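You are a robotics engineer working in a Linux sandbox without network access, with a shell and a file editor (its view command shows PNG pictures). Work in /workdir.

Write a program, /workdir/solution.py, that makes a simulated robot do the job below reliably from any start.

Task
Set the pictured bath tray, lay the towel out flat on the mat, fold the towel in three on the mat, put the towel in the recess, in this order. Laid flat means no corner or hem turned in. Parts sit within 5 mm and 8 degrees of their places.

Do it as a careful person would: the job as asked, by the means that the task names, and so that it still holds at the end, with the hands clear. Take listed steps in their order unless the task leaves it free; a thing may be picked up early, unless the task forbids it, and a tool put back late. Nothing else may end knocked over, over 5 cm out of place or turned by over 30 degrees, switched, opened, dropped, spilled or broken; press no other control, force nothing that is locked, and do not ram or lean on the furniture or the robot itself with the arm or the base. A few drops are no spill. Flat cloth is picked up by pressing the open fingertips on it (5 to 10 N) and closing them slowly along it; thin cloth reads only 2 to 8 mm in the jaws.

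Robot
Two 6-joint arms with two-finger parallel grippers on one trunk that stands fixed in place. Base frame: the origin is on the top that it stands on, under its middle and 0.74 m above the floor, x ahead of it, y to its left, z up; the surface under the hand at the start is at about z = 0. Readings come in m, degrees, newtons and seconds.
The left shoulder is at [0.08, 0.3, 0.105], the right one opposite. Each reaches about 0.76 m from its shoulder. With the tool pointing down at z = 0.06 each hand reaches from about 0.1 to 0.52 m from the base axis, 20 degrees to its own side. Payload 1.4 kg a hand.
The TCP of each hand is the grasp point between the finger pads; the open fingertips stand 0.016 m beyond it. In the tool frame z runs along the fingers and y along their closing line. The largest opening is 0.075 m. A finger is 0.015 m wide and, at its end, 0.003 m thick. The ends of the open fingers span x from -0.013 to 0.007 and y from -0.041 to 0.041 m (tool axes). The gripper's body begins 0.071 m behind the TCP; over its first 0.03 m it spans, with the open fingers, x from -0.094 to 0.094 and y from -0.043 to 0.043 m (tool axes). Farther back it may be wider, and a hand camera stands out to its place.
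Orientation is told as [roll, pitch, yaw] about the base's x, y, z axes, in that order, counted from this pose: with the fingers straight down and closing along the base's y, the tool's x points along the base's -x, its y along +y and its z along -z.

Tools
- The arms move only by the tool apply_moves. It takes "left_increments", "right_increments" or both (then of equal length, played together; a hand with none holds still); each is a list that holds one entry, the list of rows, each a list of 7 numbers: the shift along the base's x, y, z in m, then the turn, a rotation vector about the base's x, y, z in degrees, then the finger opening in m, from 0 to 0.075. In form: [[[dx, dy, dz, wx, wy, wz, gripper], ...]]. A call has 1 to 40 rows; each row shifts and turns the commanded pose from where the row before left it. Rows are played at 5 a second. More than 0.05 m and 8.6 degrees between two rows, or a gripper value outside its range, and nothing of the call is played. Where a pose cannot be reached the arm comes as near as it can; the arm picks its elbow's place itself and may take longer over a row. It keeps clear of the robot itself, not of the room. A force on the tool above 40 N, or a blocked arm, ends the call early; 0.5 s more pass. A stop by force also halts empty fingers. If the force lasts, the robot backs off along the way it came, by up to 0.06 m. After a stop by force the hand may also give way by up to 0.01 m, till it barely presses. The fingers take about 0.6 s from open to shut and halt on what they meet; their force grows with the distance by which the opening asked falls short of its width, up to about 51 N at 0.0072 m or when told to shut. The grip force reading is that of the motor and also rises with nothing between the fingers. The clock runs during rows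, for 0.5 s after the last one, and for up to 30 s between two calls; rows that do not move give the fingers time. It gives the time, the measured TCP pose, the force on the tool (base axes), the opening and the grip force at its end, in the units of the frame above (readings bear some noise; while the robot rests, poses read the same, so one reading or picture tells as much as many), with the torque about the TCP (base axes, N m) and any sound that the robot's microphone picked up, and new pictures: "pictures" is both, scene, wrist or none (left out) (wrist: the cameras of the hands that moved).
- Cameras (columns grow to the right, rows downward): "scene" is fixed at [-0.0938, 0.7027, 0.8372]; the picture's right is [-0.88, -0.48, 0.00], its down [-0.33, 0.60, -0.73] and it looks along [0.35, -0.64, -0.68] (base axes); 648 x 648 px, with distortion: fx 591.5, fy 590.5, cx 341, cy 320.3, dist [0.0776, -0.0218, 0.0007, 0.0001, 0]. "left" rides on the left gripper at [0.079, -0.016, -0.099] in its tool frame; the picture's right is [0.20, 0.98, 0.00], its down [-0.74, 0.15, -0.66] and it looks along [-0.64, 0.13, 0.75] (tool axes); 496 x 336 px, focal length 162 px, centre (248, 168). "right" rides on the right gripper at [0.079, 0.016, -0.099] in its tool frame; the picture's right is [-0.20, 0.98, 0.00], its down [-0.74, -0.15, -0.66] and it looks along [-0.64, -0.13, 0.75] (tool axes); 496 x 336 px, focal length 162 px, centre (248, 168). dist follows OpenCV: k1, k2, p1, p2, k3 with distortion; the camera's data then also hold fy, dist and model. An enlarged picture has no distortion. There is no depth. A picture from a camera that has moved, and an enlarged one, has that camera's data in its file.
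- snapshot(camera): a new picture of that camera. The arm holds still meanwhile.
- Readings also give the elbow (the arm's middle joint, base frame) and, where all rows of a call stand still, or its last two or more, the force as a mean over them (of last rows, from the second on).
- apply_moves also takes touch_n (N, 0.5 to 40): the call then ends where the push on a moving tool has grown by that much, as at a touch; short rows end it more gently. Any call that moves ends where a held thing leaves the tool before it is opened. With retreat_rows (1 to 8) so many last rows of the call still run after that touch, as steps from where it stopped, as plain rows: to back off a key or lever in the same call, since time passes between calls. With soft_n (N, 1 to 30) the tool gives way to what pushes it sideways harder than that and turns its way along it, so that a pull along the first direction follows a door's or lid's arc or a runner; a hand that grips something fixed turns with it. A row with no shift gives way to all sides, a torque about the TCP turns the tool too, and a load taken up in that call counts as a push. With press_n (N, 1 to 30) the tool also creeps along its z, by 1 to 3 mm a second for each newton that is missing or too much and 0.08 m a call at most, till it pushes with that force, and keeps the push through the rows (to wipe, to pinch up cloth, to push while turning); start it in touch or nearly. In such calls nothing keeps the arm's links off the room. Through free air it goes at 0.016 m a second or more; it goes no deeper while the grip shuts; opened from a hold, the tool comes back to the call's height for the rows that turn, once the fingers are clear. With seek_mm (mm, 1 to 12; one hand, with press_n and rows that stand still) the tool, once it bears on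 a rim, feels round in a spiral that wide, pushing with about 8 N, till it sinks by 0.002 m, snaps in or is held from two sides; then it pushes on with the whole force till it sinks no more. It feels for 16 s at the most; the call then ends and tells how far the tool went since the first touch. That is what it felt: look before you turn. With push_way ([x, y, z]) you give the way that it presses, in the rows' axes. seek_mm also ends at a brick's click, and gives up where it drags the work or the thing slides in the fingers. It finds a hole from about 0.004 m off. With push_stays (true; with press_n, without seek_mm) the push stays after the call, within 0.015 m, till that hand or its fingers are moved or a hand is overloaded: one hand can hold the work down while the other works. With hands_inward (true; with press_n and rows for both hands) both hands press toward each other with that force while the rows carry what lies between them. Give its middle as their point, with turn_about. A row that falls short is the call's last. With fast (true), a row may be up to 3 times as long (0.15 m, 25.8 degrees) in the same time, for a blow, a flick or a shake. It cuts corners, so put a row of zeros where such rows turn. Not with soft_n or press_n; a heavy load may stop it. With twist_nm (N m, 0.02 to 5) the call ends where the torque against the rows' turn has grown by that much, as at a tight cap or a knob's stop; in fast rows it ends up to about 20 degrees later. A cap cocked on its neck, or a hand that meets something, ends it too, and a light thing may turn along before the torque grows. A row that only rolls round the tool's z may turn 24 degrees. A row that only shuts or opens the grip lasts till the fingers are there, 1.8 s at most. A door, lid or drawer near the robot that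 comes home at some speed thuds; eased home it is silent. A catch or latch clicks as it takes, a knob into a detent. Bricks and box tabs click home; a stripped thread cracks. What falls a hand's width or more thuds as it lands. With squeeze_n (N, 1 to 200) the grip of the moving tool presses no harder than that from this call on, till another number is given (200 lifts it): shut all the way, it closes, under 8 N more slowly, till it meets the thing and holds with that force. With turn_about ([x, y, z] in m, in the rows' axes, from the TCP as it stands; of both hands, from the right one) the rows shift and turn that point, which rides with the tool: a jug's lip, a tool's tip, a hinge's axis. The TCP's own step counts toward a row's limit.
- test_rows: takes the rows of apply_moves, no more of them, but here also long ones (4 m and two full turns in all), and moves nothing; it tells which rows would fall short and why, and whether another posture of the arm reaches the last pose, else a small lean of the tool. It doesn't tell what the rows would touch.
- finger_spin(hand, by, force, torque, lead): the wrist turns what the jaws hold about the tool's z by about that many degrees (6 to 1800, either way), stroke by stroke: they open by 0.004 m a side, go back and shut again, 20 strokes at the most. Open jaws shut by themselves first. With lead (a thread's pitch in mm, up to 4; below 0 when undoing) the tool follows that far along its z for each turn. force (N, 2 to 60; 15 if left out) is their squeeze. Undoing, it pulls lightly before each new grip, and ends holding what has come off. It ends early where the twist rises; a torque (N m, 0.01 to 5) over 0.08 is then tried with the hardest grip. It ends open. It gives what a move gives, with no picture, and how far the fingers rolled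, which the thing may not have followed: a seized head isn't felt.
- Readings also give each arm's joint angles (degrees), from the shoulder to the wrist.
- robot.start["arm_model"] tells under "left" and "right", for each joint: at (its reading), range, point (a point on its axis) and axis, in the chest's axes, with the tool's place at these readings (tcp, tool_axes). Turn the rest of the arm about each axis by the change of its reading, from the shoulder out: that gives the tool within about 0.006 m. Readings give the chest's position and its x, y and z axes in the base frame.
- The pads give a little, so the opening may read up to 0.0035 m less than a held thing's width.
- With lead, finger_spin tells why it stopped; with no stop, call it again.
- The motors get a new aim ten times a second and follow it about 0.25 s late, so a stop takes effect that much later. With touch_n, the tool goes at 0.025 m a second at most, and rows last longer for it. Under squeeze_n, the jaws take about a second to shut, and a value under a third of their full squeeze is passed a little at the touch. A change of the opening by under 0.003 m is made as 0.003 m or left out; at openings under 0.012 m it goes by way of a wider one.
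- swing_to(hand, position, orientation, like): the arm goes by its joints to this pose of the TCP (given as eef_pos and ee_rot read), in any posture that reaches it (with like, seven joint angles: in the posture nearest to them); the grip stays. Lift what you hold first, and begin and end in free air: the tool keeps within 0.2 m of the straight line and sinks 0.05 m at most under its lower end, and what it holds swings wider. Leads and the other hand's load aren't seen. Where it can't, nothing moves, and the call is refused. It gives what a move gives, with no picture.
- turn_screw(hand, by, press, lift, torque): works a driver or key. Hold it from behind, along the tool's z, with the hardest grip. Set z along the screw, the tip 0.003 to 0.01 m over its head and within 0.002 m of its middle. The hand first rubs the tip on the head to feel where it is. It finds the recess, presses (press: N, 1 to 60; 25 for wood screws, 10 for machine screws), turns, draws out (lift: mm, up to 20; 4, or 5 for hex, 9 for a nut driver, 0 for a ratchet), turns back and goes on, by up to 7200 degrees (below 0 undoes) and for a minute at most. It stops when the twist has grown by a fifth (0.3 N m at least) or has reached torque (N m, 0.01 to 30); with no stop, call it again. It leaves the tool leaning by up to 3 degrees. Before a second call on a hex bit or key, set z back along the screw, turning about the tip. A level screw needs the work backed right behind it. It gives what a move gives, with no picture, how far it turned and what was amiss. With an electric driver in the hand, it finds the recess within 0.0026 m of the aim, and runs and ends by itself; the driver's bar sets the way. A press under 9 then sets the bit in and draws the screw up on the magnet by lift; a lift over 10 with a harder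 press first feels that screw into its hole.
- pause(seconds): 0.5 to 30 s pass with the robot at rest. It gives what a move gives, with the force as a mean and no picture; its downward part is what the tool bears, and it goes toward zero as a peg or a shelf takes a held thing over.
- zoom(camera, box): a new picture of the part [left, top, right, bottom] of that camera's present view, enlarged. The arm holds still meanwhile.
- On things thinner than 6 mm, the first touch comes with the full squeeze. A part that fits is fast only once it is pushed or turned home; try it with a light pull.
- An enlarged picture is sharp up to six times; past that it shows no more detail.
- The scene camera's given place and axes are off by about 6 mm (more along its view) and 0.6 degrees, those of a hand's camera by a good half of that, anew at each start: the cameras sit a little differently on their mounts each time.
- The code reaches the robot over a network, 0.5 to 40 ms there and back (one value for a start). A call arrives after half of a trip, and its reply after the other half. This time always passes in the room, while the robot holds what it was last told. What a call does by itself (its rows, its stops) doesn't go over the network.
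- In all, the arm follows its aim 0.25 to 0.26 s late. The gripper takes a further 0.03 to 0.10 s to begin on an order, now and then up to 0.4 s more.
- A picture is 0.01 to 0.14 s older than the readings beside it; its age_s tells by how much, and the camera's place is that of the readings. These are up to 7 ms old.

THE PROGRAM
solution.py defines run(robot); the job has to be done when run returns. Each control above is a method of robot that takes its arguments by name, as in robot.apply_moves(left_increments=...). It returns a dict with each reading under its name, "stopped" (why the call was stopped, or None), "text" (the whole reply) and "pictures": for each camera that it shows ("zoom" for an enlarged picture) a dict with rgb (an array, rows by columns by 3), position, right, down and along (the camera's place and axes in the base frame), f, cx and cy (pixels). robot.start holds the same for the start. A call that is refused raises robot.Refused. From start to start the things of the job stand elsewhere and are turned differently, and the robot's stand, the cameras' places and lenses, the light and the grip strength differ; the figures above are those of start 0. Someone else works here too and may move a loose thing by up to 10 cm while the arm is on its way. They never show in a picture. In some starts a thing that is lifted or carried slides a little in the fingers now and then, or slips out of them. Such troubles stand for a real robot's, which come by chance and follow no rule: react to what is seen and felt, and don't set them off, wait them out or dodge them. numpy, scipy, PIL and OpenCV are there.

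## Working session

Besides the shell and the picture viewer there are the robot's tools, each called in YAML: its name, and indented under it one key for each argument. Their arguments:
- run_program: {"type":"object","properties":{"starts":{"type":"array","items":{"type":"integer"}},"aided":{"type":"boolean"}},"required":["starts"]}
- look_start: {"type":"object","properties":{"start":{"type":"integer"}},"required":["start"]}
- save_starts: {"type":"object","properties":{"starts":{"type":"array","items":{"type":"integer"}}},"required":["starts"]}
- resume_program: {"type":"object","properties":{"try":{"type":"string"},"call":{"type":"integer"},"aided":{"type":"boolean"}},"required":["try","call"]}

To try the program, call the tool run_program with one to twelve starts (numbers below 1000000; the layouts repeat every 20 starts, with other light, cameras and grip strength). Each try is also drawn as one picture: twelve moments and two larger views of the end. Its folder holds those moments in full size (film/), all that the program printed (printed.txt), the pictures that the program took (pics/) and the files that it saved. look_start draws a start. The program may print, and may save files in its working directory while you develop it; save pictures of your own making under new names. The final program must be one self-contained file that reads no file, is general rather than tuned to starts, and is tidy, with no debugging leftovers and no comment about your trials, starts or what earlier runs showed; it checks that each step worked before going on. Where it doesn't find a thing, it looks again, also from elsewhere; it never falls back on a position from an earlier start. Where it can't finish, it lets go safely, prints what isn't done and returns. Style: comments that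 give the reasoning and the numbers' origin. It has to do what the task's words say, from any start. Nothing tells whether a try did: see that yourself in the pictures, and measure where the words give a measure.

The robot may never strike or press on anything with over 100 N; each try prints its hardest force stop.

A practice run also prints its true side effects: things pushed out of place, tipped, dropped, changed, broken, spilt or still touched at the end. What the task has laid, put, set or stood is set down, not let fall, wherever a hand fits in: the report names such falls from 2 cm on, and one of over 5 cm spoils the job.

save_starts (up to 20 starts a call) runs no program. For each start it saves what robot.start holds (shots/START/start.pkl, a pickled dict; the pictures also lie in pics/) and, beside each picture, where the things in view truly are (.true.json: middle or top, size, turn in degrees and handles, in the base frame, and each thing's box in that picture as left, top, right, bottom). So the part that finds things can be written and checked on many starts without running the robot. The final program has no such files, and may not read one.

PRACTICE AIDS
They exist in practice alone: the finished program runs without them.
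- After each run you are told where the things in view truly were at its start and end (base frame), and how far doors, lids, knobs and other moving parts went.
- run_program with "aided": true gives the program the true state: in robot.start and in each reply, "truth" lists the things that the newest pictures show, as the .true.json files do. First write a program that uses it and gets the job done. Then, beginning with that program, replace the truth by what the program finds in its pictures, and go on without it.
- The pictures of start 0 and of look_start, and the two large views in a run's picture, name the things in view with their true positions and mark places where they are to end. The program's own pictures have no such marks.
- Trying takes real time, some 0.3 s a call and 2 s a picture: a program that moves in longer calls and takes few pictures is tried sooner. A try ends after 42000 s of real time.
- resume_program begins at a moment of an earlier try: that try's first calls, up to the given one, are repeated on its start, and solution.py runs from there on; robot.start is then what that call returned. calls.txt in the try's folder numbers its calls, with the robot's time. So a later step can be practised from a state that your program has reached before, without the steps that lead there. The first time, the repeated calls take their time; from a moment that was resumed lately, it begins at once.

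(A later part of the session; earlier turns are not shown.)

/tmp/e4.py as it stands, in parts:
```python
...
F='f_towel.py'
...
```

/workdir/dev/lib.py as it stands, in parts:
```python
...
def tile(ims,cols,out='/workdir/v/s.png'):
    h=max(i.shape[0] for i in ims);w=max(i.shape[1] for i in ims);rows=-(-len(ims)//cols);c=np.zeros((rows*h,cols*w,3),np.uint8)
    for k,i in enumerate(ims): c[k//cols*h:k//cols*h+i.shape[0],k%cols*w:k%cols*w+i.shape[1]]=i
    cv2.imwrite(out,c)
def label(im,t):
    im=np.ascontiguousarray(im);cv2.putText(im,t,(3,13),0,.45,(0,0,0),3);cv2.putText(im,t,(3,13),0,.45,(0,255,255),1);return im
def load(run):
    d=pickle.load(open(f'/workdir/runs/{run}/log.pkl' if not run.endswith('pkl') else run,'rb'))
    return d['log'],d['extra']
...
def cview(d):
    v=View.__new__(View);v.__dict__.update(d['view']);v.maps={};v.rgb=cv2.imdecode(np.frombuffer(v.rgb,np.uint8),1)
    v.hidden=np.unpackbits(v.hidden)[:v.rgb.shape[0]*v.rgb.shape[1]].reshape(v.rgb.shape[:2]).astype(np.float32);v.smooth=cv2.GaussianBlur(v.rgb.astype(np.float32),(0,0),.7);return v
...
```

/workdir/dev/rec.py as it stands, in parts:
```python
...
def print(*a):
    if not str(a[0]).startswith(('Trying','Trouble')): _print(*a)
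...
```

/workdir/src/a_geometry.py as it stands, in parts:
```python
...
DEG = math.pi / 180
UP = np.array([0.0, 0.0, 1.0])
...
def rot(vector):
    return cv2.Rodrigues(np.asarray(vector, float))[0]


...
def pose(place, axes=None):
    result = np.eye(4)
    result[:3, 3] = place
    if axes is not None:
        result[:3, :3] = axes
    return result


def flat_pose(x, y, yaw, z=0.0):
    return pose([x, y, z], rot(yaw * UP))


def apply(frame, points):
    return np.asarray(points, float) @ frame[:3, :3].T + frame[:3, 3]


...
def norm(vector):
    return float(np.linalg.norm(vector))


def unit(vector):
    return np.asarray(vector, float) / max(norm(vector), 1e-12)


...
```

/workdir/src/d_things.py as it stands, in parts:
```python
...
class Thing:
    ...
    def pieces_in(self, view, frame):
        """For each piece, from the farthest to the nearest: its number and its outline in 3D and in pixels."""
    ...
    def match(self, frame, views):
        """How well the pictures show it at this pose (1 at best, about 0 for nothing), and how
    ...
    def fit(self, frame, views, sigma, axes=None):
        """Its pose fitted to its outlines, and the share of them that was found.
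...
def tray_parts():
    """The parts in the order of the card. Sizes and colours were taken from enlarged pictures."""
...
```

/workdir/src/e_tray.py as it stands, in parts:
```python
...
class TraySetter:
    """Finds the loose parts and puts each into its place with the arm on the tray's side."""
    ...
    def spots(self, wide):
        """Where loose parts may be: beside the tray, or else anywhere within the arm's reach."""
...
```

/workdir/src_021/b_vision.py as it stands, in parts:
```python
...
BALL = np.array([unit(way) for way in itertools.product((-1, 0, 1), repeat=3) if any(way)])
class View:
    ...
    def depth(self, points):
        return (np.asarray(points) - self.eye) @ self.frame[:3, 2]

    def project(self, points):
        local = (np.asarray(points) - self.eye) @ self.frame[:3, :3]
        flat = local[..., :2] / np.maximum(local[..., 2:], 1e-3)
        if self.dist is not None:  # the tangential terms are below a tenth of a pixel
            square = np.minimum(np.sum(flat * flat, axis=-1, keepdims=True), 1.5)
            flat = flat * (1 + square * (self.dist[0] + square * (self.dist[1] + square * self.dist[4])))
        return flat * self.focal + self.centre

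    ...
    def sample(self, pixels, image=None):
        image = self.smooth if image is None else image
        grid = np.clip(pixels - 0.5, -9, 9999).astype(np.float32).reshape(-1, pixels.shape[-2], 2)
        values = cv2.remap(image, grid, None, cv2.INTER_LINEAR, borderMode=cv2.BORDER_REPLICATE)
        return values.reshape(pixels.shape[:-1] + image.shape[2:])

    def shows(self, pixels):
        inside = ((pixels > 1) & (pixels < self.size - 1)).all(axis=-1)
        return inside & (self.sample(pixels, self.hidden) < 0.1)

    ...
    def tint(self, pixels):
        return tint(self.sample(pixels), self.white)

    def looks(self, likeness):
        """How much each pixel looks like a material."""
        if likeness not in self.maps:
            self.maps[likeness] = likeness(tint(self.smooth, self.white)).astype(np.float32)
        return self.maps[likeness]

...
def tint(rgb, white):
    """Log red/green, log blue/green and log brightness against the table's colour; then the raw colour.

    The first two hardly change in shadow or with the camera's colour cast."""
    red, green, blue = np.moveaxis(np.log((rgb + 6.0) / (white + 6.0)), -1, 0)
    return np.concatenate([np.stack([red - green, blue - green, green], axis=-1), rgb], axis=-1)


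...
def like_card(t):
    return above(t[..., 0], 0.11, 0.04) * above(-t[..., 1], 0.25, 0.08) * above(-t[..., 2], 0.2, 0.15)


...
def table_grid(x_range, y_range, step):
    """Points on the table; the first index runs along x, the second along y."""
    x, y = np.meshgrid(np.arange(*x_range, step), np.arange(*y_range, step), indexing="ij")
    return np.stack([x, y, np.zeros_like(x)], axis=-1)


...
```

```bash
cd /workdir/dev; cat >> lib.py <<'E'
def drops(run='022'):
    L=[c for i in(0,1) for c in pickle.load(open(f'/workdir/dev/drops{run}_{i}.pkl','rb'))]
    return sorted(L,key=lambda c:(int(c['run'].split('start')[1]),c['k0']))
def tcentre(d,name): return apply(d['E'],d['truth'][name]['centre'])
E
cat > t91.py <<'E'
from lib import *
ims=[]
for i,c in enumerate(drops()):
    t=c['views'][-1]['truth'][c['name']]
    if t['tilt']<8: continue
    best=None
    for d in c['views'][1:]:
        v=cview(d);p=tcentre(d,c['name']);u=v.project(p)
        if v.depth(p)<.03 or not v.shows((u+20*BALL[:,:2])).all(): continue
        s=1/norm(p-v.eye)*(.3+(v.eye-p)[2]/norm(p-v.eye))
        if best is None or s>best[0]: best=(s,v,u,p)
    if best is None: print(i,c['run'],c['name'],'unseen');continue
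    _,v,u,p=best;h=.085*v.focal[0]/v.depth(p);M=np.array([[100/h,0,100-u[0]*100/h],[0,100/h,100-u[1]*100/h]])
    ims.append(label(cv2.warpAffine(v.rgb[...,::-1],M,(200,200),flags=cv2.INTER_CUBIC),f"{i} {c['run'][-2:]} {c['name'][:5]} t{t['tilt']} n{len(c['views'])}"))
tile(ims,8);print(len(ims))
E
python3 t91.py
```

```text
Traceback (most recent call last):
  File "/workdir/dev/t91.py", line 4, in <module>
    t=c['views'][-1]['truth'][c['name']]
      ~~~~~~~~~~^^^^
IndexError: list index out of range
```

View /workdir/v/s.png

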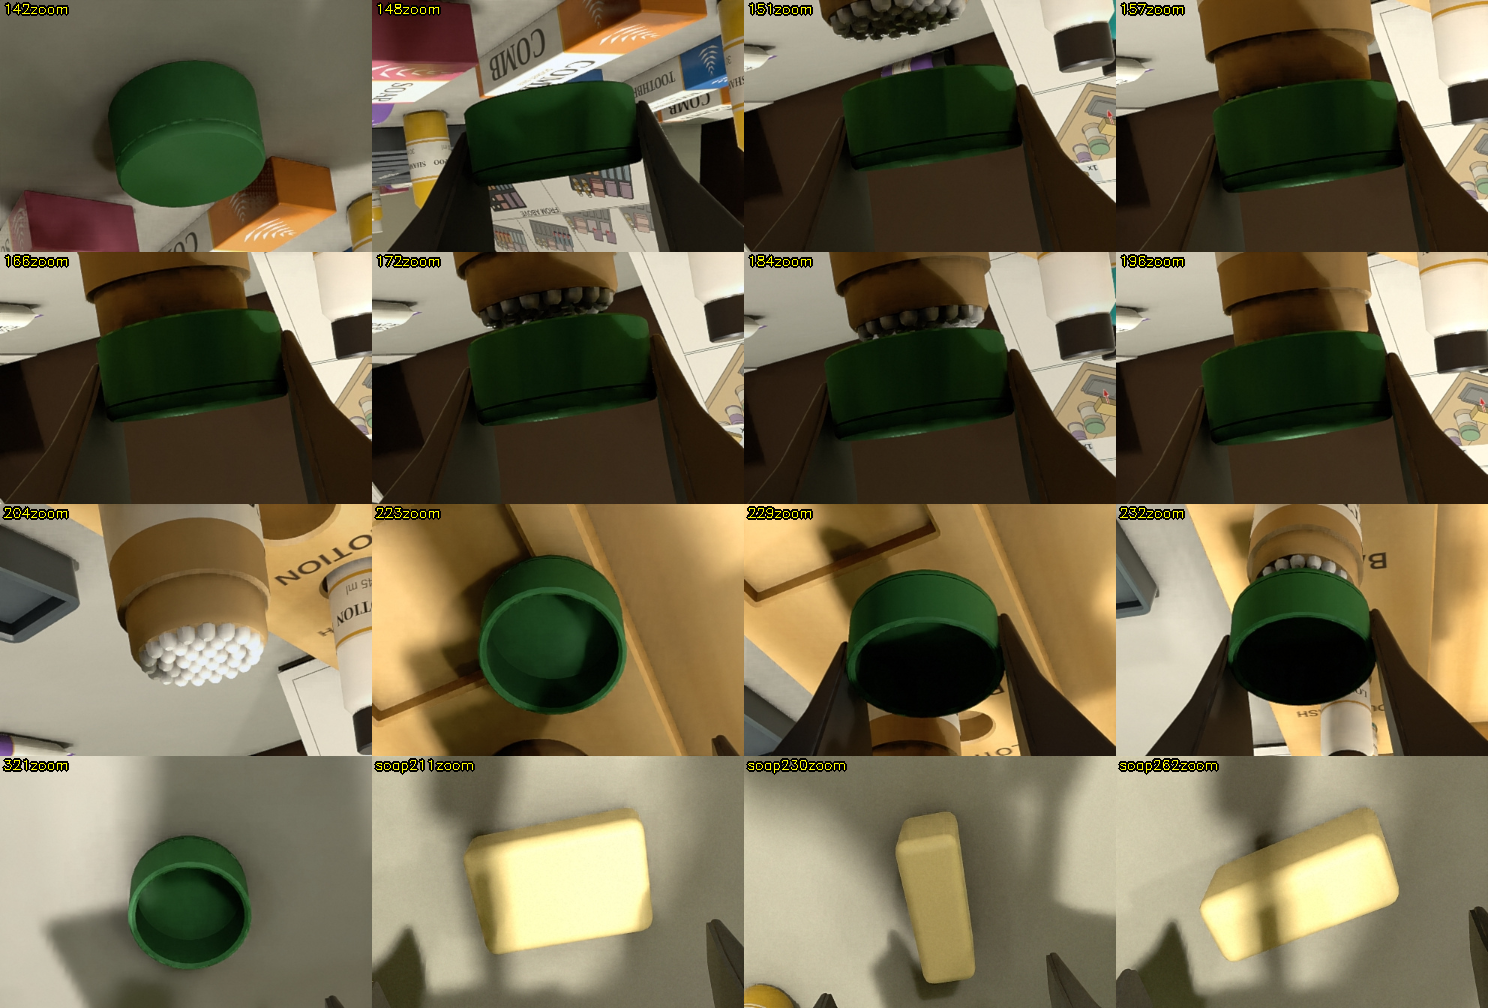

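```bash
cd /workdir/dev; sed -i "s/    return sorted(L,key=lambda c:(int(c\['run'\].split('start')\[1\]),c\['k0'\]))/    return sorted([c for c in L if c['views']],key=lambda c:(int(c['run'].split('start')[1]),c['k0']))/" lib.py; python3 t91.py
```

```text
40
```

View /workdir/v/s.png

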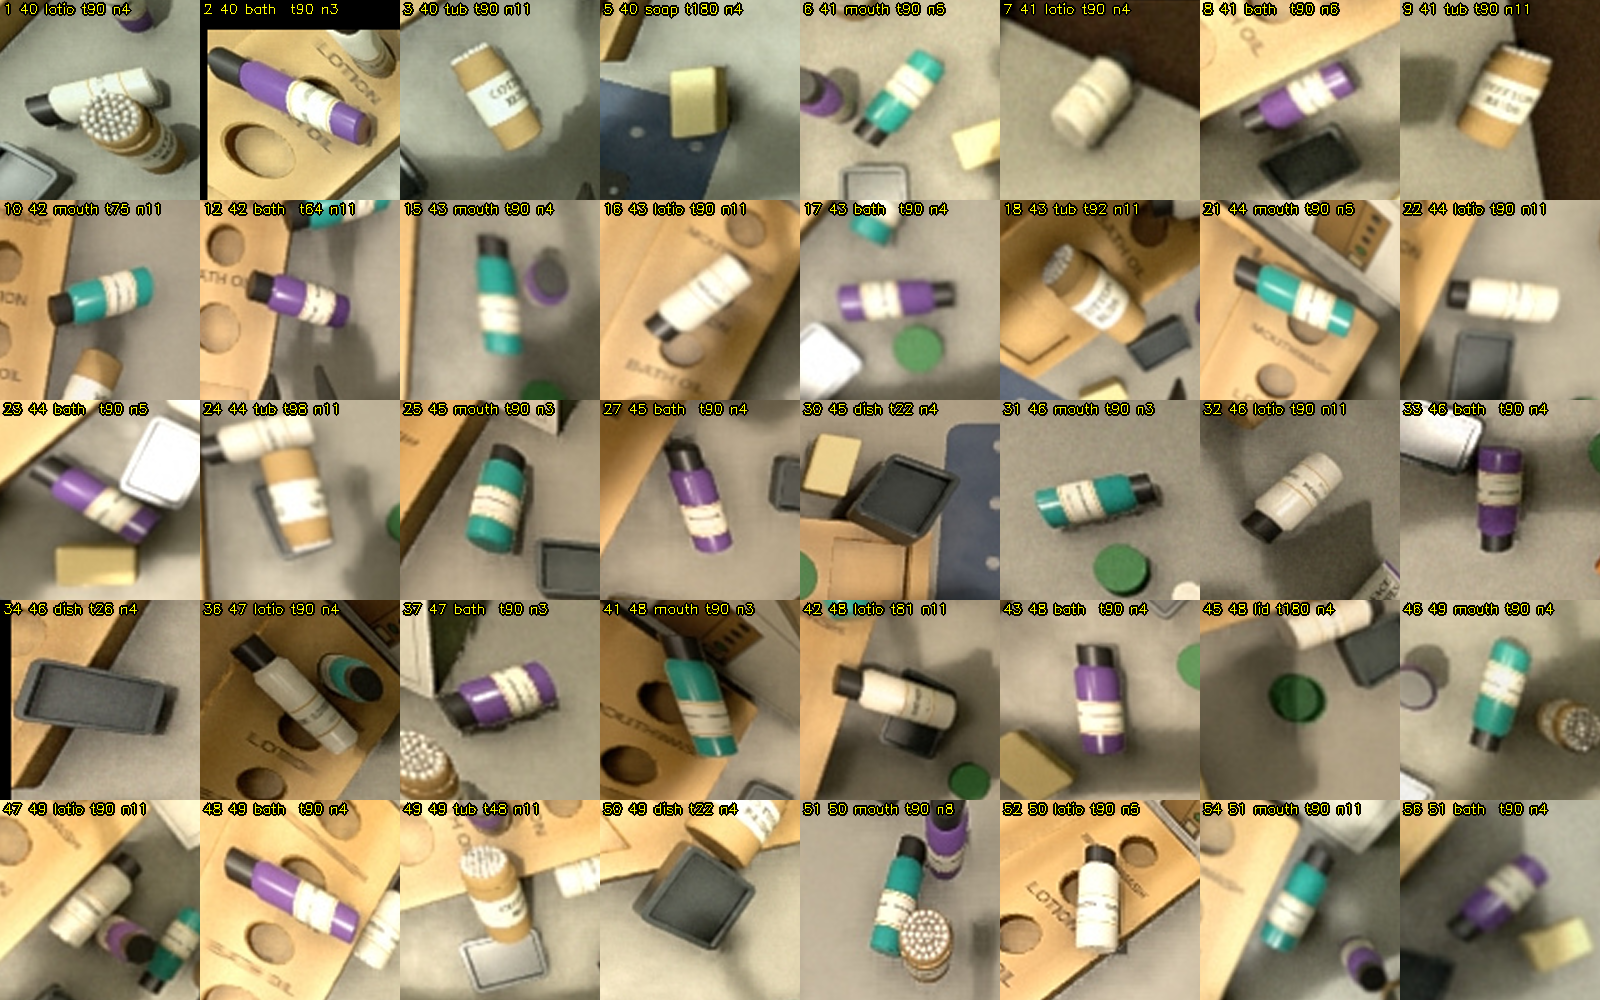

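```bash
cd /workdir/dev; cat > t92.py <<'E'
# oracle poses: best orientation at the true centre
from lib import *
P={t.name:t for t in tray_parts()};D=drops();O={}
for i,c in enumerate(D):
    nm=c['name'];th=P[nm];t=c['views'][-1]['truth'][nm]
    if t['tilt']<8: continue
    p=tcentre(c['views'][-1],nm);ds=[d for d in c['views'] if norm(tcentre(d,nm)-p)<.004];V=[cview(d) for d in ds]
    fr=[pose(p,rot(y*DEG*UP)@rot([t['tilt']*DEG,0,0])@rot(s*DEG*UP))@pose(-th.height/2*UP) for y in range(0,360,10) for s in ([0] if th.round else range(0,180,15))]
    f=max(fr,key=lambda f:th.match(f,V[:4])[0]);f,_=th.fit(f,V,[.002]*3+[4*DEG]*3);O[i]=f
    s=''
    for n in range(3,min(len(V),6)+1):
        W=V[n-3:n];g,sh=th.fit(f,W,[0.004, 0.004, 0.0007, 0.003, 0.003, 7 * DEG]);m,shown=th.match(g,W);s+=' | m%.2f e%.2f sh%.1f'%(m,sh,shown)
    print(i,c['run'][-2:],nm[:5],t['tilt'],len(ds),'/',len(c['views']),'d%.0f'%(1000*norm(apply(f,th.height/2*UP)-p)),s)
pickle.dump(O,open('oracle022.pkl','wb'))
E
time python3 t92.py
```

```text
1 40 lotio 90 4 / 4 d1  | m0.27 e0.70 sh3.0 | m0.40 e0.72 sh3.0
2 40 bath  90 3 / 3 d1  | m0.54 e0.62 sh2.8
3 40 tub 90 11 / 11 d1  | m0.24 e0.60 sh3.0 | m0.23 e0.56 sh3.0 | m0.16 e0.53 sh3.0 | m0.15 e0.49 sh3.0
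5 40 soap 180 4 / 4 d1  | m0.88 e0.69 sh3.0 | m0.75 e0.81 sh3.0
6 41 mouth 90 5 / 5 d1  | m0.40 e0.58 sh3.0 | m0.40 e0.63 sh3.0 | m0.46 e0.68 sh3.0
7 41 lotio 90 4 / 4 d3  | m0.52 e0.59 sh2.7 | m0.49 e0.57 sh2.7
8 41 bath  90 6 / 6 d1  | m0.44 e0.59 sh3.0 | m0.49 e0.56 sh3.0 | m0.50 e0.64 sh3.0 | m0.49 e0.65 sh3.0
9 41 tub 90 11 / 11 d3  | m0.20 e0.64 sh2.8 | m0.17 e0.56 sh2.9 | m0.11 e0.54 sh3.0 | m0.13 e0.44 sh3.0
10 42 mouth 75 11 / 11 d1  | m0.52 e0.75 sh3.0 | m0.53 e0.74 sh3.0 | m0.54 e0.73 sh3.0 | m0.55 e0.74 sh3.0
12 42 bath  64 11 / 11 d1  | m0.53 e0.74 sh3.0 | m0.49 e0.78 sh3.0 | m0.54 e0.76 sh3.0 | m0.60 e0.75 sh3.0
15 43 mouth 90 4 / 4 d1  | m0.42 e0.56 sh3.0 | m0.47 e0.64 sh3.0
16 43 lotio 90 11 / 11 d1  | m0.16 e0.56 sh3.0 | m0.23 e0.55 sh3.0 | m0.28 e0.60 sh3.0 | m0.27 e0.63 sh3.0
17 43 bath  90 4 / 4 d0  | m0.42 e0.72 sh3.0 | m0.44 e0.74 sh3.0
18 43 tub 92 11 / 11 d1  | m0.16 e0.49 sh2.0 | m0.21 e0.54 sh2.0 | m0.11 e0.55 sh2.0 | m0.18 e0.59 sh3.0
21 44 mouth 90 5 / 5 d1  | m0.47 e0.60 sh3.0 | m0.50 e0.67 sh3.0 | m0.50 e0.68 sh3.0
22 44 lotio 90 11 / 11 d1  | m0.22 e0.54 sh3.0 | m0.22 e0.55 sh3.0 | m0.17 e0.50 sh3.0 | m0.18 e0.50 sh3.0
23 44 bath  90 5 / 5 d1  | m0.50 e0.71 sh3.0 | m0.49 e0.69 sh3.0 | m0.49 e0.67 sh3.0
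24 44 tub 98 11 / 11 d1  | m0.17 e0.59 sh3.0 | m0.23 e0.56 sh3.0 | m0.34 e0.64 sh3.0 | m0.48 e0.72 sh3.0
25 45 mouth 90 3 / 3 d1  | m0.55 e0.81 sh3.0
27 45 bath  90 4 / 4 d0  | m0.54 e0.77 sh3.0 | m0.57 e0.80 sh3.0
30 45 dish 22 4 / 4 d4  | m0.69 e0.54 sh3.0 | m0.73 e0.47 sh3.0
31 46 mouth 90 3 / 3 d2  | m0.55 e0.73 sh3.0
32 46 lotio 90 11 / 11 d1  | m0.52 e0.62 sh3.0 | m0.53 e0.67 sh3.0 | m0.52 e0.71 sh3.0 | m0.45 e0.70 sh3.0
33 46 bath  90 4 / 4 d1  | m0.57 e0.77 sh3.0 | m0.52 e0.75 sh3.0
34 46 dish 26 4 / 4 d1  | m0.76 e0.56 sh3.0 | m0.73 e0.55 sh3.0
36 47 lotio 90 4 / 4 d1  | m0.27 e0.73 sh3.0 | m0.38 e0.79 sh3.0
37 47 bath  90 3 / 3 d1  | m0.53 e0.83 sh3.0
41 48 mouth 90 3 / 3 d1  | m0.59 e0.67 sh2.1
42 48 lotio 81 11 / 11 d6  | m0.24 e0.16 sh3.0 | m0.36 e0.16 sh3.0 | m0.32 e0.20 sh3.0 | m0.36 e0.17 sh3.0
43 48 bath  90 4 / 4 d1  | m0.51 e0.77 sh3.0 | m0.53 e0.79 sh3.0
45 48 lid 180 4 / 4 d2  | m0.74 e0.80 sh3.0 | m0.73 e0.69 sh3.0
46 49 mouth 90 4 / 4 d1  | m0.39 e0.67 sh3.0 | m0.41 e0.69 sh3.0
47 49 lotio 90 11 / 11 d1  | m0.22 e0.54 sh3.0 | m0.22 e0.54 sh3.0 | m0.36 e0.58 sh3.0 | m0.35 e0.63 sh3.0
48 49 bath  90 4 / 4 d1  | m0.43 e0.66 sh3.0 | m0.47 e0.69 sh3.0
49 49 tub 48 11 / 11 d1  | m0.18 e0.55 sh3.0 | m0.15 e0.58 sh3.0 | m0.23 e0.67 sh3.0 | m0.36 e0.74 sh3.0
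50 49 dish 22 4 / 4 d2  | m0.61 e0.63 sh3.0 | m0.62 e0.59 sh3.0
51 50 mouth 90 8 / 8 d1  | m0.43 e0.60 sh3.0 | m0.38 e0.53 sh3.0 | m0.47 e0.66 sh3.0 | m0.55 e0.69 sh3.0
52 50 lotio 90 5 / 5 d1  | m0.35 e0.70 sh3.0 | m0.36 e0.78 sh3.0 | m0.40 e0.73 sh3.0
54 51 mouth 90 11 / 11 d1  | m0.45 e0.60 sh3.0 | m0.41 e0.62 sh3.0 | m0.45 e0.67 sh3.0 | m0.44 e0.64 sh3.0
56 51 bath  90 4 / 4 d1  | m0.46 e0.73 sh3.0 | m0.46 e0.67 sh3.0
real	0m25.201s
user	0m24.684s
sys	0m0.596s
```

```bash
cd /workdir/dev; cat > t93.py <<'E'
from lib import *
P={t.name:t for t in tray_parts()};D=drops();O=pickle.load(open('oracle022.pkl','rb'));th=P['tub']
def tints(v,f):
    drawn=np.zeros(v.rgb.shape[:2],np.uint8)
    for k,_,o in th.pieces_in(v,f): cv2.fillConvexPoly(drawn,np.round((o-.5)*4).astype(np.int32),int(k)+1,shift=2)
    m=cv2.erode(np.isin(drawn,(1,3,4)).astype(np.uint8),np.ones((3,3)))*(v.hidden<.1)>0
    return tint(v.smooth[m],v.white)
def s(T): return ' '.join('%s[%.2f %.2f %.2f]'%(n,*np.percentile(T[:,k],[10,50,90])) for k,n in enumerate('rbl'))+' card %.2f'%like_card(T).mean()
for i,c in enumerate(D):
    V=[cview(d) for d in c['views'][:4]];d=c['views'][1]
    if c['name']=='tub' and i in O: print(i,'lying',s(np.vstack([tints(v,O[i]) for v in V])))
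    if c['name']=='mouthwash':
        f=pose(tcentre(d,'tub')-.038*UP);print(i,'stand',s(np.vstack([tints(v,f) for v in V])))
        g=apply(flat_pose(*d['places'][:3]),table_grid((-.16,.16),(-.12,.1),.01).reshape(-1,3)+.024*UP)
        print(i,'   wood',s(np.vstack([v.tint(v.project(g))[v.shows(v.project(g))] for v in V])))
E
python3 t93.py
```

```text
0 stand r[0.12 0.17 0.22] b[-0.57 -0.36 -0.23] l[-0.94 -0.58 -0.34] card 0.78
0    wood r[0.14 0.18 0.23] b[-0.61 -0.35 -0.23] l[-0.65 -0.06 0.10] card 0.37
3 lying r[0.13 0.15 0.20] b[-0.60 -0.30 -0.26] l[-0.97 -0.08 0.02] card 0.30
6 stand r[0.12 0.17 0.20] b[-0.49 -0.33 -0.22] l[-0.78 -0.47 -0.22] card 0.71
6    wood r[0.01 0.11 0.21] b[-0.48 -0.27 -0.17] l[-0.44 0.06 0.18] card 0.24
9 lying r[0.13 0.15 0.19] b[-0.48 -0.31 -0.24] l[-0.74 -0.16 -0.04] card 0.41
10 stand r[-0.03 -0.00 0.09] b[-0.19 -0.01 0.06] l[-0.73 0.14 0.36] card 0.02
10    wood r[0.15 0.18 0.23] b[-0.56 -0.34 -0.24] l[-0.60 -0.02 0.12] card 0.27
15 stand r[0.09 0.14 0.18] b[-0.44 -0.28 -0.15] l[-0.87 -0.47 -0.28] card 0.53
15    wood r[0.13 0.17 0.22] b[-0.51 -0.31 -0.22] l[-0.55 0.03 0.17] card 0.21
18 lying r[0.09 0.16 0.24] b[-0.68 -0.32 -0.25] l[-0.82 -0.10 0.12] card 0.40
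21 stand r[0.10 0.15 0.18] b[-0.33 -0.26 -0.15] l[-0.64 -0.40 -0.27] card 0.46
21    wood r[0.06 0.16 0.22] b[-0.50 -0.30 -0.20] l[-0.56 -0.03 0.12] card 0.27
24 lying r[0.12 0.15 0.18] b[-0.37 -0.28 -0.21] l[-0.42 -0.03 0.06] card 0.23
25 stand r[0.12 0.17 0.21] b[-0.53 -0.36 -0.25] l[-1.11 -0.71 -0.39] card 0.80
25    wood r[0.15 0.17 0.21] b[-0.42 -0.33 -0.25] l[-0.26 0.02 0.12] card 0.13
31 stand r[-0.01 0.03 0.19] b[-0.44 -0.08 -0.00] l[-1.35 -0.10 0.20] card 0.24
31    wood r[0.15 0.17 0.22] b[-0.43 -0.33 -0.26] l[-0.34 -0.02 0.10] card 0.18
35 stand r[0.14 0.20 0.25] b[-0.69 -0.42 -0.27] l[-1.05 -0.67 -0.38] card 0.89
35    wood r[0.14 0.17 0.21] b[-0.43 -0.33 -0.23] l[-0.35 -0.00 0.10] card 0.15
41 stand r[0.09 0.17 0.22] b[-0.52 -0.34 -0.15] l[-0.89 -0.51 -0.28] card 0.71
41    wood r[0.13 0.17 0.23] b[-0.55 -0.33 -0.20] l[-0.65 -0.08 0.09] card 0.34
46 stand r[0.11 0.17 0.22] b[-0.57 -0.35 -0.22] l[-0.93 -0.63 -0.33] card 0.77
46    wood r[0.03 0.12 0.20] b[-0.40 -0.25 -0.16] l[-0.35 0.05 0.16] card 0.13
49 lying r[0.14 0.16 0.17] b[-0.38 -0.32 -0.27] l[-0.34 -0.12 -0.06] card 0.31
51 stand r[0.13 0.17 0.25] b[-0.61 -0.35 -0.24] l[-0.99 -0.56 -0.31] card 0.80
51    wood r[0.13 0.17 0.21] b[-0.44 -0.35 -0.27] l[-0.26 0.00 0.10] card 0.14
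54 stand r[0.10 0.16 0.20] b[-0.40 -0.28 -0.15] l[-0.82 -0.47 -0.29] card 0.57
54    wood r[0.12 0.17 0.20] b[-0.40 -0.31 -0.22] l[-0.19 0.03 0.13] card 0.10
```

```bash
cd /workdir/dev; cat > t94.py <<'E'
from lib import *
def glance(self, views, middles, axes, step):
    levels = np.arange(step / 2, self.height, step)
    pieces = np.searchsorted(self.sizes[:, 5], levels)
    axes = axes / np.linalg.norm(axes, axis=1, keepdims=True)
    score = voters = 0.0
    for view in views:
        side = np.cross(axes, middles - view.eye)
        side /= np.linalg.norm(side, axis=1, keepdims=True)
        across = np.array([[-1.35, -0.7, 0, 0.7, 1.35], [0, 0.7, 1, 0.7, 0]]).T @ np.stack([side, np.cross(axes, side)], axis=1)
        for level, k in zip(levels, pieces):
            points = (middles + (level - self.height / 2) * axes)[:, None] + self.sizes[k, 0] * across
            pixels = view.project(points)
            colours = view.sample(pixels, view.looks(like_wood if self.materials[k] is like_card else self.materials[k]))
            light = view.sample(pixels, view.looks(lightness))
            shown = view.shows(pixels[:, 1:4]).all(axis=1) & (view.depth(middles) > 0.05)
            contrast = np.minimum(abs(light[:, [0, 4]] - light[:, [1, 3]]) / 0.2, 1).mean(axis=1)
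            score = score + shown * (colours[:, 1:4].mean(axis=1) - W[0] * colours[:, [0, 4]].mean(axis=1) + W[1] * contrast)*(2 if self.materials[k] is like_black else 1)
            voters = voters + shown
    return score / (voters + 0.5 * len(levels))
W=[.5,.3]
def search_lying(self, views, spots):
    middles = np.vstack([spots[::2] + (self.half[0] + z) * UP for z in (0.0, 0.015)])
    ways = np.array([level(yaw * DEG) for yaw in range(0, 360, 20)])
    scores = np.array([glance(self, views, middles, np.tile(way, (len(middles), 1)), 0.018) for way in ways])
    found, rng = [], np.random.default_rng(0)
    for _ in range(12):
        way, place = np.unravel_index(scores.argmax(), scores.shape)
        scores[np.ix_(ways @ ways[way] > 0.7, np.linalg.norm(middles - middles[place], axis=1) < 0.025)] = -1
        best = np.r_[middles[place], ways[way]]
        for spread in (1, 1, 0.5, 0.25):
            tries = best + spread * rng.normal(size=(300, 6)) * [0.005, 0.005, 0.007, 0.15, 0.15, 0.3]
            worth = glance(self, views, tries[:, :3], tries[:, 3:], 0.005)
            best = tries[np.argsort(-worth)[:8]].mean(axis=0)
        axis = unit(best[3:])
        found.append((pose(best[:3], rot(unit(np.cross(UP, axis)) * math.acos(axis[2]))) @ pose(-self.height / 2 * UP), worth.max()))
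    return sorted(found, key=lambda entry: -entry[1])
def setup(c,n=3):
    from fake import Fake
    d=c['views'][n-1];S=TraySetter.__new__(TraySetter);import types
    S.rig=types.SimpleNamespace(survey=types.SimpleNamespace(tray=flat_pose(*d['places'][:3])));S.arm=types.SimpleNamespace(foot=c['foot']);return S
if __name__=='__main__':
  P={t.name:t for t in tray_parts()};D=drops();O=pickle.load(open('oracle022.pkl','rb'))
  for i,c in enumerate(D):
    th=P[c['name']]
    if i not in O or th.height<.04: continue
    V=[cview(d) for d in c['views'][:3]];S=setup(c);sp=S.spots(True);p=tcentre(c['views'][2],th.name);sp=sp[np.linalg.norm(sp[:,:2]-(p[:2]+[.05,0]),axis=1)<.2]
    t=time.process_time();F=search_lying(th,V,sp);t=time.process_time()-t;s=''
    for f,w in F[:4]:
        g,e=th.fit(f,V,[.003]*3+[6*DEG]*3);s+=' | %.2f e%.2f '%(w,e)+' '.join('%d/%d'%(1000*norm(apply(h,th.height/2*UP)-p),math.acos(np.clip(h[:3,2]@O[i][:3,2],-1,1))/DEG) for h in(f,g))
    print(i,th.name[:5],c['views'][2]['truth'][th.name]['tilt'],'%.1fs'%t,s)
E
time python3 t94.py
```

```text
1 lotio 90 1.4s  | 0.82 e0.23 102/72 101/71 | 0.79 e0.73 3/5 0/1 | 0.79 e0.28 70/125 69/124 | 0.75 e0.14 115/51 116/43
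2 bath  90 1.6s  | 1.06 e0.63 0/7 1/1 | 0.94 e0.67 9/21 0/2 | 0.84 e0.50 24/175 23/173 | 0.61 e0.42 25/175 23/164
3 tub 90 1.2s  | 0.74 e0.59 2/0 1/0 | 0.69 e0.39 3/170 1/173 | 0.69 e0.24 124/16 116/13 | 0.66 e0.16 157/42 163/45
6 mouth 90 1.7s  | 0.71 e0.62 4/6 2/0 | 0.54 e0.24 229/144 225/133 | 0.52 e0.20 32/87 30/77 | 0.50 e0.17 12/53 10/50
7 lotio 90 1.4s  | 0.76 e0.58 1/3 3/0 | 0.70 e0.20 62/114 66/114 | 0.69 e0.27 19/72 19/69 | 0.68 e0.16 20/121 20/122
8 bath  90 2.1s  | 0.83 e0.57 2/1 0/1 | 0.78 e0.34 235/77 234/77 | 0.75 e0.53 12/16 1/3 | 0.70 e0.27 208/62 209/63
9 tub 90 1.2s  | 0.76 e0.66 4/9 3/1 | 0.75 e0.66 5/10 3/2 | 0.74 e0.50 5/167 5/178 | 0.72 e0.51 9/163 5/174
10 mouth 75 1.7s  | 0.87 e0.74 2/2 1/0 | 0.73 e0.26 33/48 36/43 | 0.71 e0.24 18/53 21/57 | 0.69 e0.43 21/173 23/172
12 bath  64 1.5s  | 0.89 e0.75 2/1 1/0 | 0.69 e0.42 20/36 18/31 | 0.65 e0.17 13/42 9/41 | 0.62 e0.57 23/179 24/175
15 mouth 90 1.3s  | 0.75 e0.59 0/1 1/0 | 0.61 e0.40 21/178 23/174 | 0.56 e0.22 19/33 19/30 | 0.53 e0.19 20/47 21/48
16 lotio 90 1.2s  | 0.98 e0.53 6/0 0/0 | 0.95 e0.55 7/13 1/1 | 0.91 e0.51 13/170 16/179 | 0.90 e0.54 19/178 16/178
17 bath  90 1.3s  | 0.80 e0.72 2/4 1/1 | 0.67 e0.38 21/174 20/165 | 0.62 e0.59 143/158 144/161 | 0.56 e0.54 87/48 86/55
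18 tub 92 1.3s  | 0.67 e0.46 3/11 2/3 | 0.65 e0.37 6/173 5/176 | 0.65 e0.20 146/23 148/32 | 0.63 e0.12 143/154 147/145
21 mouth 90 1.7s  | 0.87 e0.62 1/4 0/0 | 0.75 e0.43 22/174 21/165 | 0.67 e0.58 6/33 1/5 | 0.64 e0.44 17/140 20/160
22 lotio 90 1.6s  | 0.83 e0.19 66/103 67/105 | 0.79 e0.24 44/67 44/69 | 0.73 e0.13 29/53 31/53 | 0.72 e0.19 40/76 41/74
23 bath  90 1.5s  | 0.88 e0.72 0/5 1/0 | 0.84 e0.74 9/2 1/1 | 0.74 e0.46 20/176 22/169 | 0.61 e0.18 22/91 22/93
24 tub 98 1.6s  | 0.73 e0.59 4/0 1/0 | 0.71 e0.50 3/179 2/176 | 0.65 e0.19 183/174 183/168 | 0.64 e0.17 201/132 196/135
25 mouth 90 2.1s  | 0.92 e0.80 3/2 0/0 | 0.90 e0.73 11/7 2/1 | 0.73 e0.34 19/69 15/60 | 0.71 e0.45 24/177 25/173
27 bath  90 2.1s  | 0.91 e0.77 3/5 0/1 | 0.65 e0.77 12/27 1/2 | 0.63 e0.27 22/42 24/44 | 0.63 e0.46 21/169 23/169
31 mouth 90 2.2s  | 0.90 e0.72 1/1 1/0 | 0.69 e0.53 22/23 8/9 | 0.68 e0.28 161/103 159/110 | 0.65 e0.26 172/103 172/104
32 lotio 90 2.1s  | 0.96 e0.63 2/4 1/0 | 0.92 e0.48 30/48 25/44 | 0.84 e0.25 17/41 19/37 | 0.82 e0.18 174/104 176/101
33 bath  90 2.3s  | 0.94 e0.80 3/2 1/0 | 0.76 e0.45 21/174 24/172 | 0.65 e0.59 231/35 232/34 | 0.64 e0.25 173/44 172/50
36 lotio 90 2.0s  | 1.06 e0.74 1/1 1/0 | 1.02 e0.75 7/6 0/0 | 0.92 e0.50 16/167 16/175 | 0.89 e0.47 26/157 18/171
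37 bath  90 1.9s  | 0.97 e0.83 1/3 0/0 | 0.80 e0.69 19/14 3/2 | 0.71 e0.21 19/43 22/49 | 0.67 e0.48 19/164 22/168
41 mouth 90 2.0s  | 0.93 e0.65 1/3 1/0 | 0.73 e0.38 27/160 28/174 | 0.69 e0.43 16/147 18/157 | 0.62 e0.25 24/58 22/60
42 lotio 81 2.1s  | 0.90 e0.36 26/59 19/63 | 0.89 e0.23 44/30 39/44 | 0.87 e0.79 2/110 1/109 | 0.87 e0.56 19/78 16/70
43 bath  90 1.5s  | 0.90 e0.77 2/2 0/0 | 0.65 e0.68 141/58 141/58 | 0.64 e0.39 19/164 23/171 | 0.58 e0.17 147/130 153/131
46 mouth 90 1.3s  | 0.72 e0.64 2/6 0/0 | 0.61 e0.26 29/82 28/83 | 0.54 e0.11 85/128 88/131 | 0.52 e0.21 16/81 14/78
47 lotio 90 1.6s  | 0.85 e0.26 71/171 73/170 | 0.78 e0.27 53/78 56/77 | 0.78 e0.20 107/148 104/154 | 0.76 e0.21 56/153 56/162
48 bath  90 1.7s  | 0.90 e0.72 1/0 2/0 | 0.88 e0.71 5/6 1/1 | 0.73 e0.51 20/170 22/170 | 0.60 e0.27 18/125 17/117
49 tub 48 1.6s  | 0.79 e0.54 2/4 1/1 | 0.74 e0.49 3/171 2/176 | 0.66 e0.54 4/18 1/1 | 0.65 e0.17 179/100 176/103
51 mouth 90 1.6s  | 0.78 e0.60 3/2 1/3 | 0.66 e0.28 25/107 23/96 | 0.66 e0.21 23/117 22/119 | 0.58 e0.15 139/57 137/62
52 lotio 90 1.1s  | 1.02 e0.69 1/6 1/1 | 1.01 e0.70 5/3 1/0 | 0.84 e0.54 13/166 17/172 | 0.82 e0.41 1/137 4/141
54 mouth 90 1.3s  | 0.87 e0.64 4/3 1/1 | 0.86 e0.35 27/174 25/171 | 0.85 e0.30 23/174 24/170 | 0.78 e0.54 19/13 4/0
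56 bath  90 1.8s  | 0.86 e0.71 2/1 1/0 | 0.62 e0.12 60/28 57/26 | 0.62 e0.24 20/30 20/32 | 0.62 e0.25 19/30 19/31
real	1m6.292s
user	1m5.834s
sys	0m0.560s
```

```bash
cd /workdir/dev; cat fake.py | head -60; cat p1.py; cat dry.py; cat fakeitems.py
```

```text
from lib import *
class Refused(Exception): pass
class Fake:
    """kinematic stand-in: checks row limits and reach"""
    Refused=Refused
    def __init__(s,i):
        s.start=start(i);s.start['truth']=list(truth0(i).values());s.arms={h:Arm(h,s.start) for h in('left','right')};s.t=0
        s.cmd={h:a.chain(a.q)[0] for h,a in s.arms.items()}
    def reply(s,stop=None):
        r=dict(stopped=stop,text='',time_s=s.t,pictures={},truth=s.start['truth'])
        for h,a in s.arms.items():
            T=a.chain(a.q)[0];r[h+'_eef_pos']=T[:3,3];r[h+'_ee_rot']=Rotation.from_matrix(T[:3,:3]@tool_axes(0).T).as_euler('xyz',degrees=True)
            r[h+'_joint angles']=np.insert(np.degrees(a.q),2,0);r[h+'_gripper_width']=a.width;r[h+'_ft_force']=[0,0,0];r[h+'_grasp_force']=0
        return r
    def apply_moves(s,**kw):
        n=0
        for h,a in s.arms.items():
            for row in kw.get(h+'_increments',[[]])[0]:
                row=np.array(row)
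                if norm(row[:3])>.05 or norm(row[3:6])>8.6 or not 0<=row[6]<=.075: raise Refused(f'row {row}')
                s.cmd[h]=nudged(s.cmd[h],np.r_[row[:3],row[3:6]*DEG]);q=a.unchain(s.cmd[h])
                if q is None or (q<a.limits[:,0]).any() or (q>a.limits[:,1]).any(): print('UNREACHABLE',h,q if q is None else np.degrees(q));return s.reply('falls short')
                a.q=np.clip(a.q,q-a.lag,q+a.lag);a.width=max(row[6],.004)
            n=max(n,len(kw.get(h+'_increments',[[]])[0]))
        assert 1<=n<=40
        s.t+=.5+.2*n;return s.reply()
    def snapshot(s,camera):
        r=s.reply();r['pictures']={camera:s.start['pictures'][camera]};return r
    def zoom(s,camera,box):
        r=s.reply();r['pictures']={'zoom':s.start['pictures'][camera]};return r
    def pause(s,seconds): s.t+=seconds;return s.reply()
import re
def sub(f,a,b,n=1):
    s=open('/workdir/src/'+f).read();assert s.count(a)>=1,(f,a[:60]);assert n==0 or s.count(a)==n,(f,a[:60],s.count(a));open('/workdir/src/'+f,'w').write(s.replace(a,b))
def cut(f,a,z,b):
    """replace from the start of a up to the start of z"""
    s=open('/workdir/src/'+f).read();i=s.index(a);j=s.index(z,i) if z else len(s);open('/workdir/src/'+f,'w').write(s[:i]+b+s[j:])
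from fake import *
import lib
# dry run: python3 dry.py layout exp.py
i=int(sys.argv[1]);G=globals();G.update({k:v for k,v in vars(lib).items() if not k.startswith('__')});G=vars(lib)
G['KEYS']=[np.r_[start(k)['left_eef_pos'],start(k)['right_eef_pos'],start(k)['pictures']['scene']['position']] for k in range(20)]
exec(open('/workdir/dev/rec.py').read(),G)
for f in sys.argv[2:]: exec(compile(open(f).read(),f,'exec'),G)
T=truth0(i);rec=np.array(T['recess']['top'][:2])
G['find_rectangle']=lambda v,l,h,z:np.r_[rec+([0,-.049] if z else [.005,.271]),0]
Survey.locate=lambda s,v,a,q:(v.frame,True)
os.chdir('/tmp');t=time.process_time();G['run'](Fake(i));print('\n'.join(G['NOTES']));print('cpu',time.process_time()-t)
_T=truth0(int(sys.argv[1]));_P={}
def _true(th):
    if th.name not in _P:
        t=_T.get(NAMES[th.name]) or dict(centre=[.3,-.5,th.height/2],yaw=0);_P[th.name]=flat_pose(*t['centre'][:2],t['yaw']*DEG)
    return th.frame if th.frame is not None else _P[th.name]
_search=Thing.search;_c=[0]
def search(s,views,spots,fallen=False):
    if _c[0]<2: _c[0]+=1;_search(s,views,spots,fallen)
    return _true(s),1.5
Thing.search=search
_fit=Thing.fit
Thing.fit=lambda s,frame,views,sigma,axes=None:(_fit(s,frame,views,sigma,axes) and frame,.9)
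Thing.confirm=lambda s,frame,views:(frame,1.5)
_match=Thing.match
Thing.match=lambda s,f,v:(_match(s,f,v) and .8,1.)
Thing.climb=lambda s,frames,views,step,axes=None:(frames[0],.8)
Room.note_strangers=lambda s,v,p:None
_reply=Fake_reply=None
_pick=TraySetter.holding
TraySetter.holding=lambda s:s.held is not None
_tr=Drab.trace
Drab.trace=lambda s,frame,views,sigma,axes=None:(_tr(s,frame,views,sigma,axes) and frame,.9)
```

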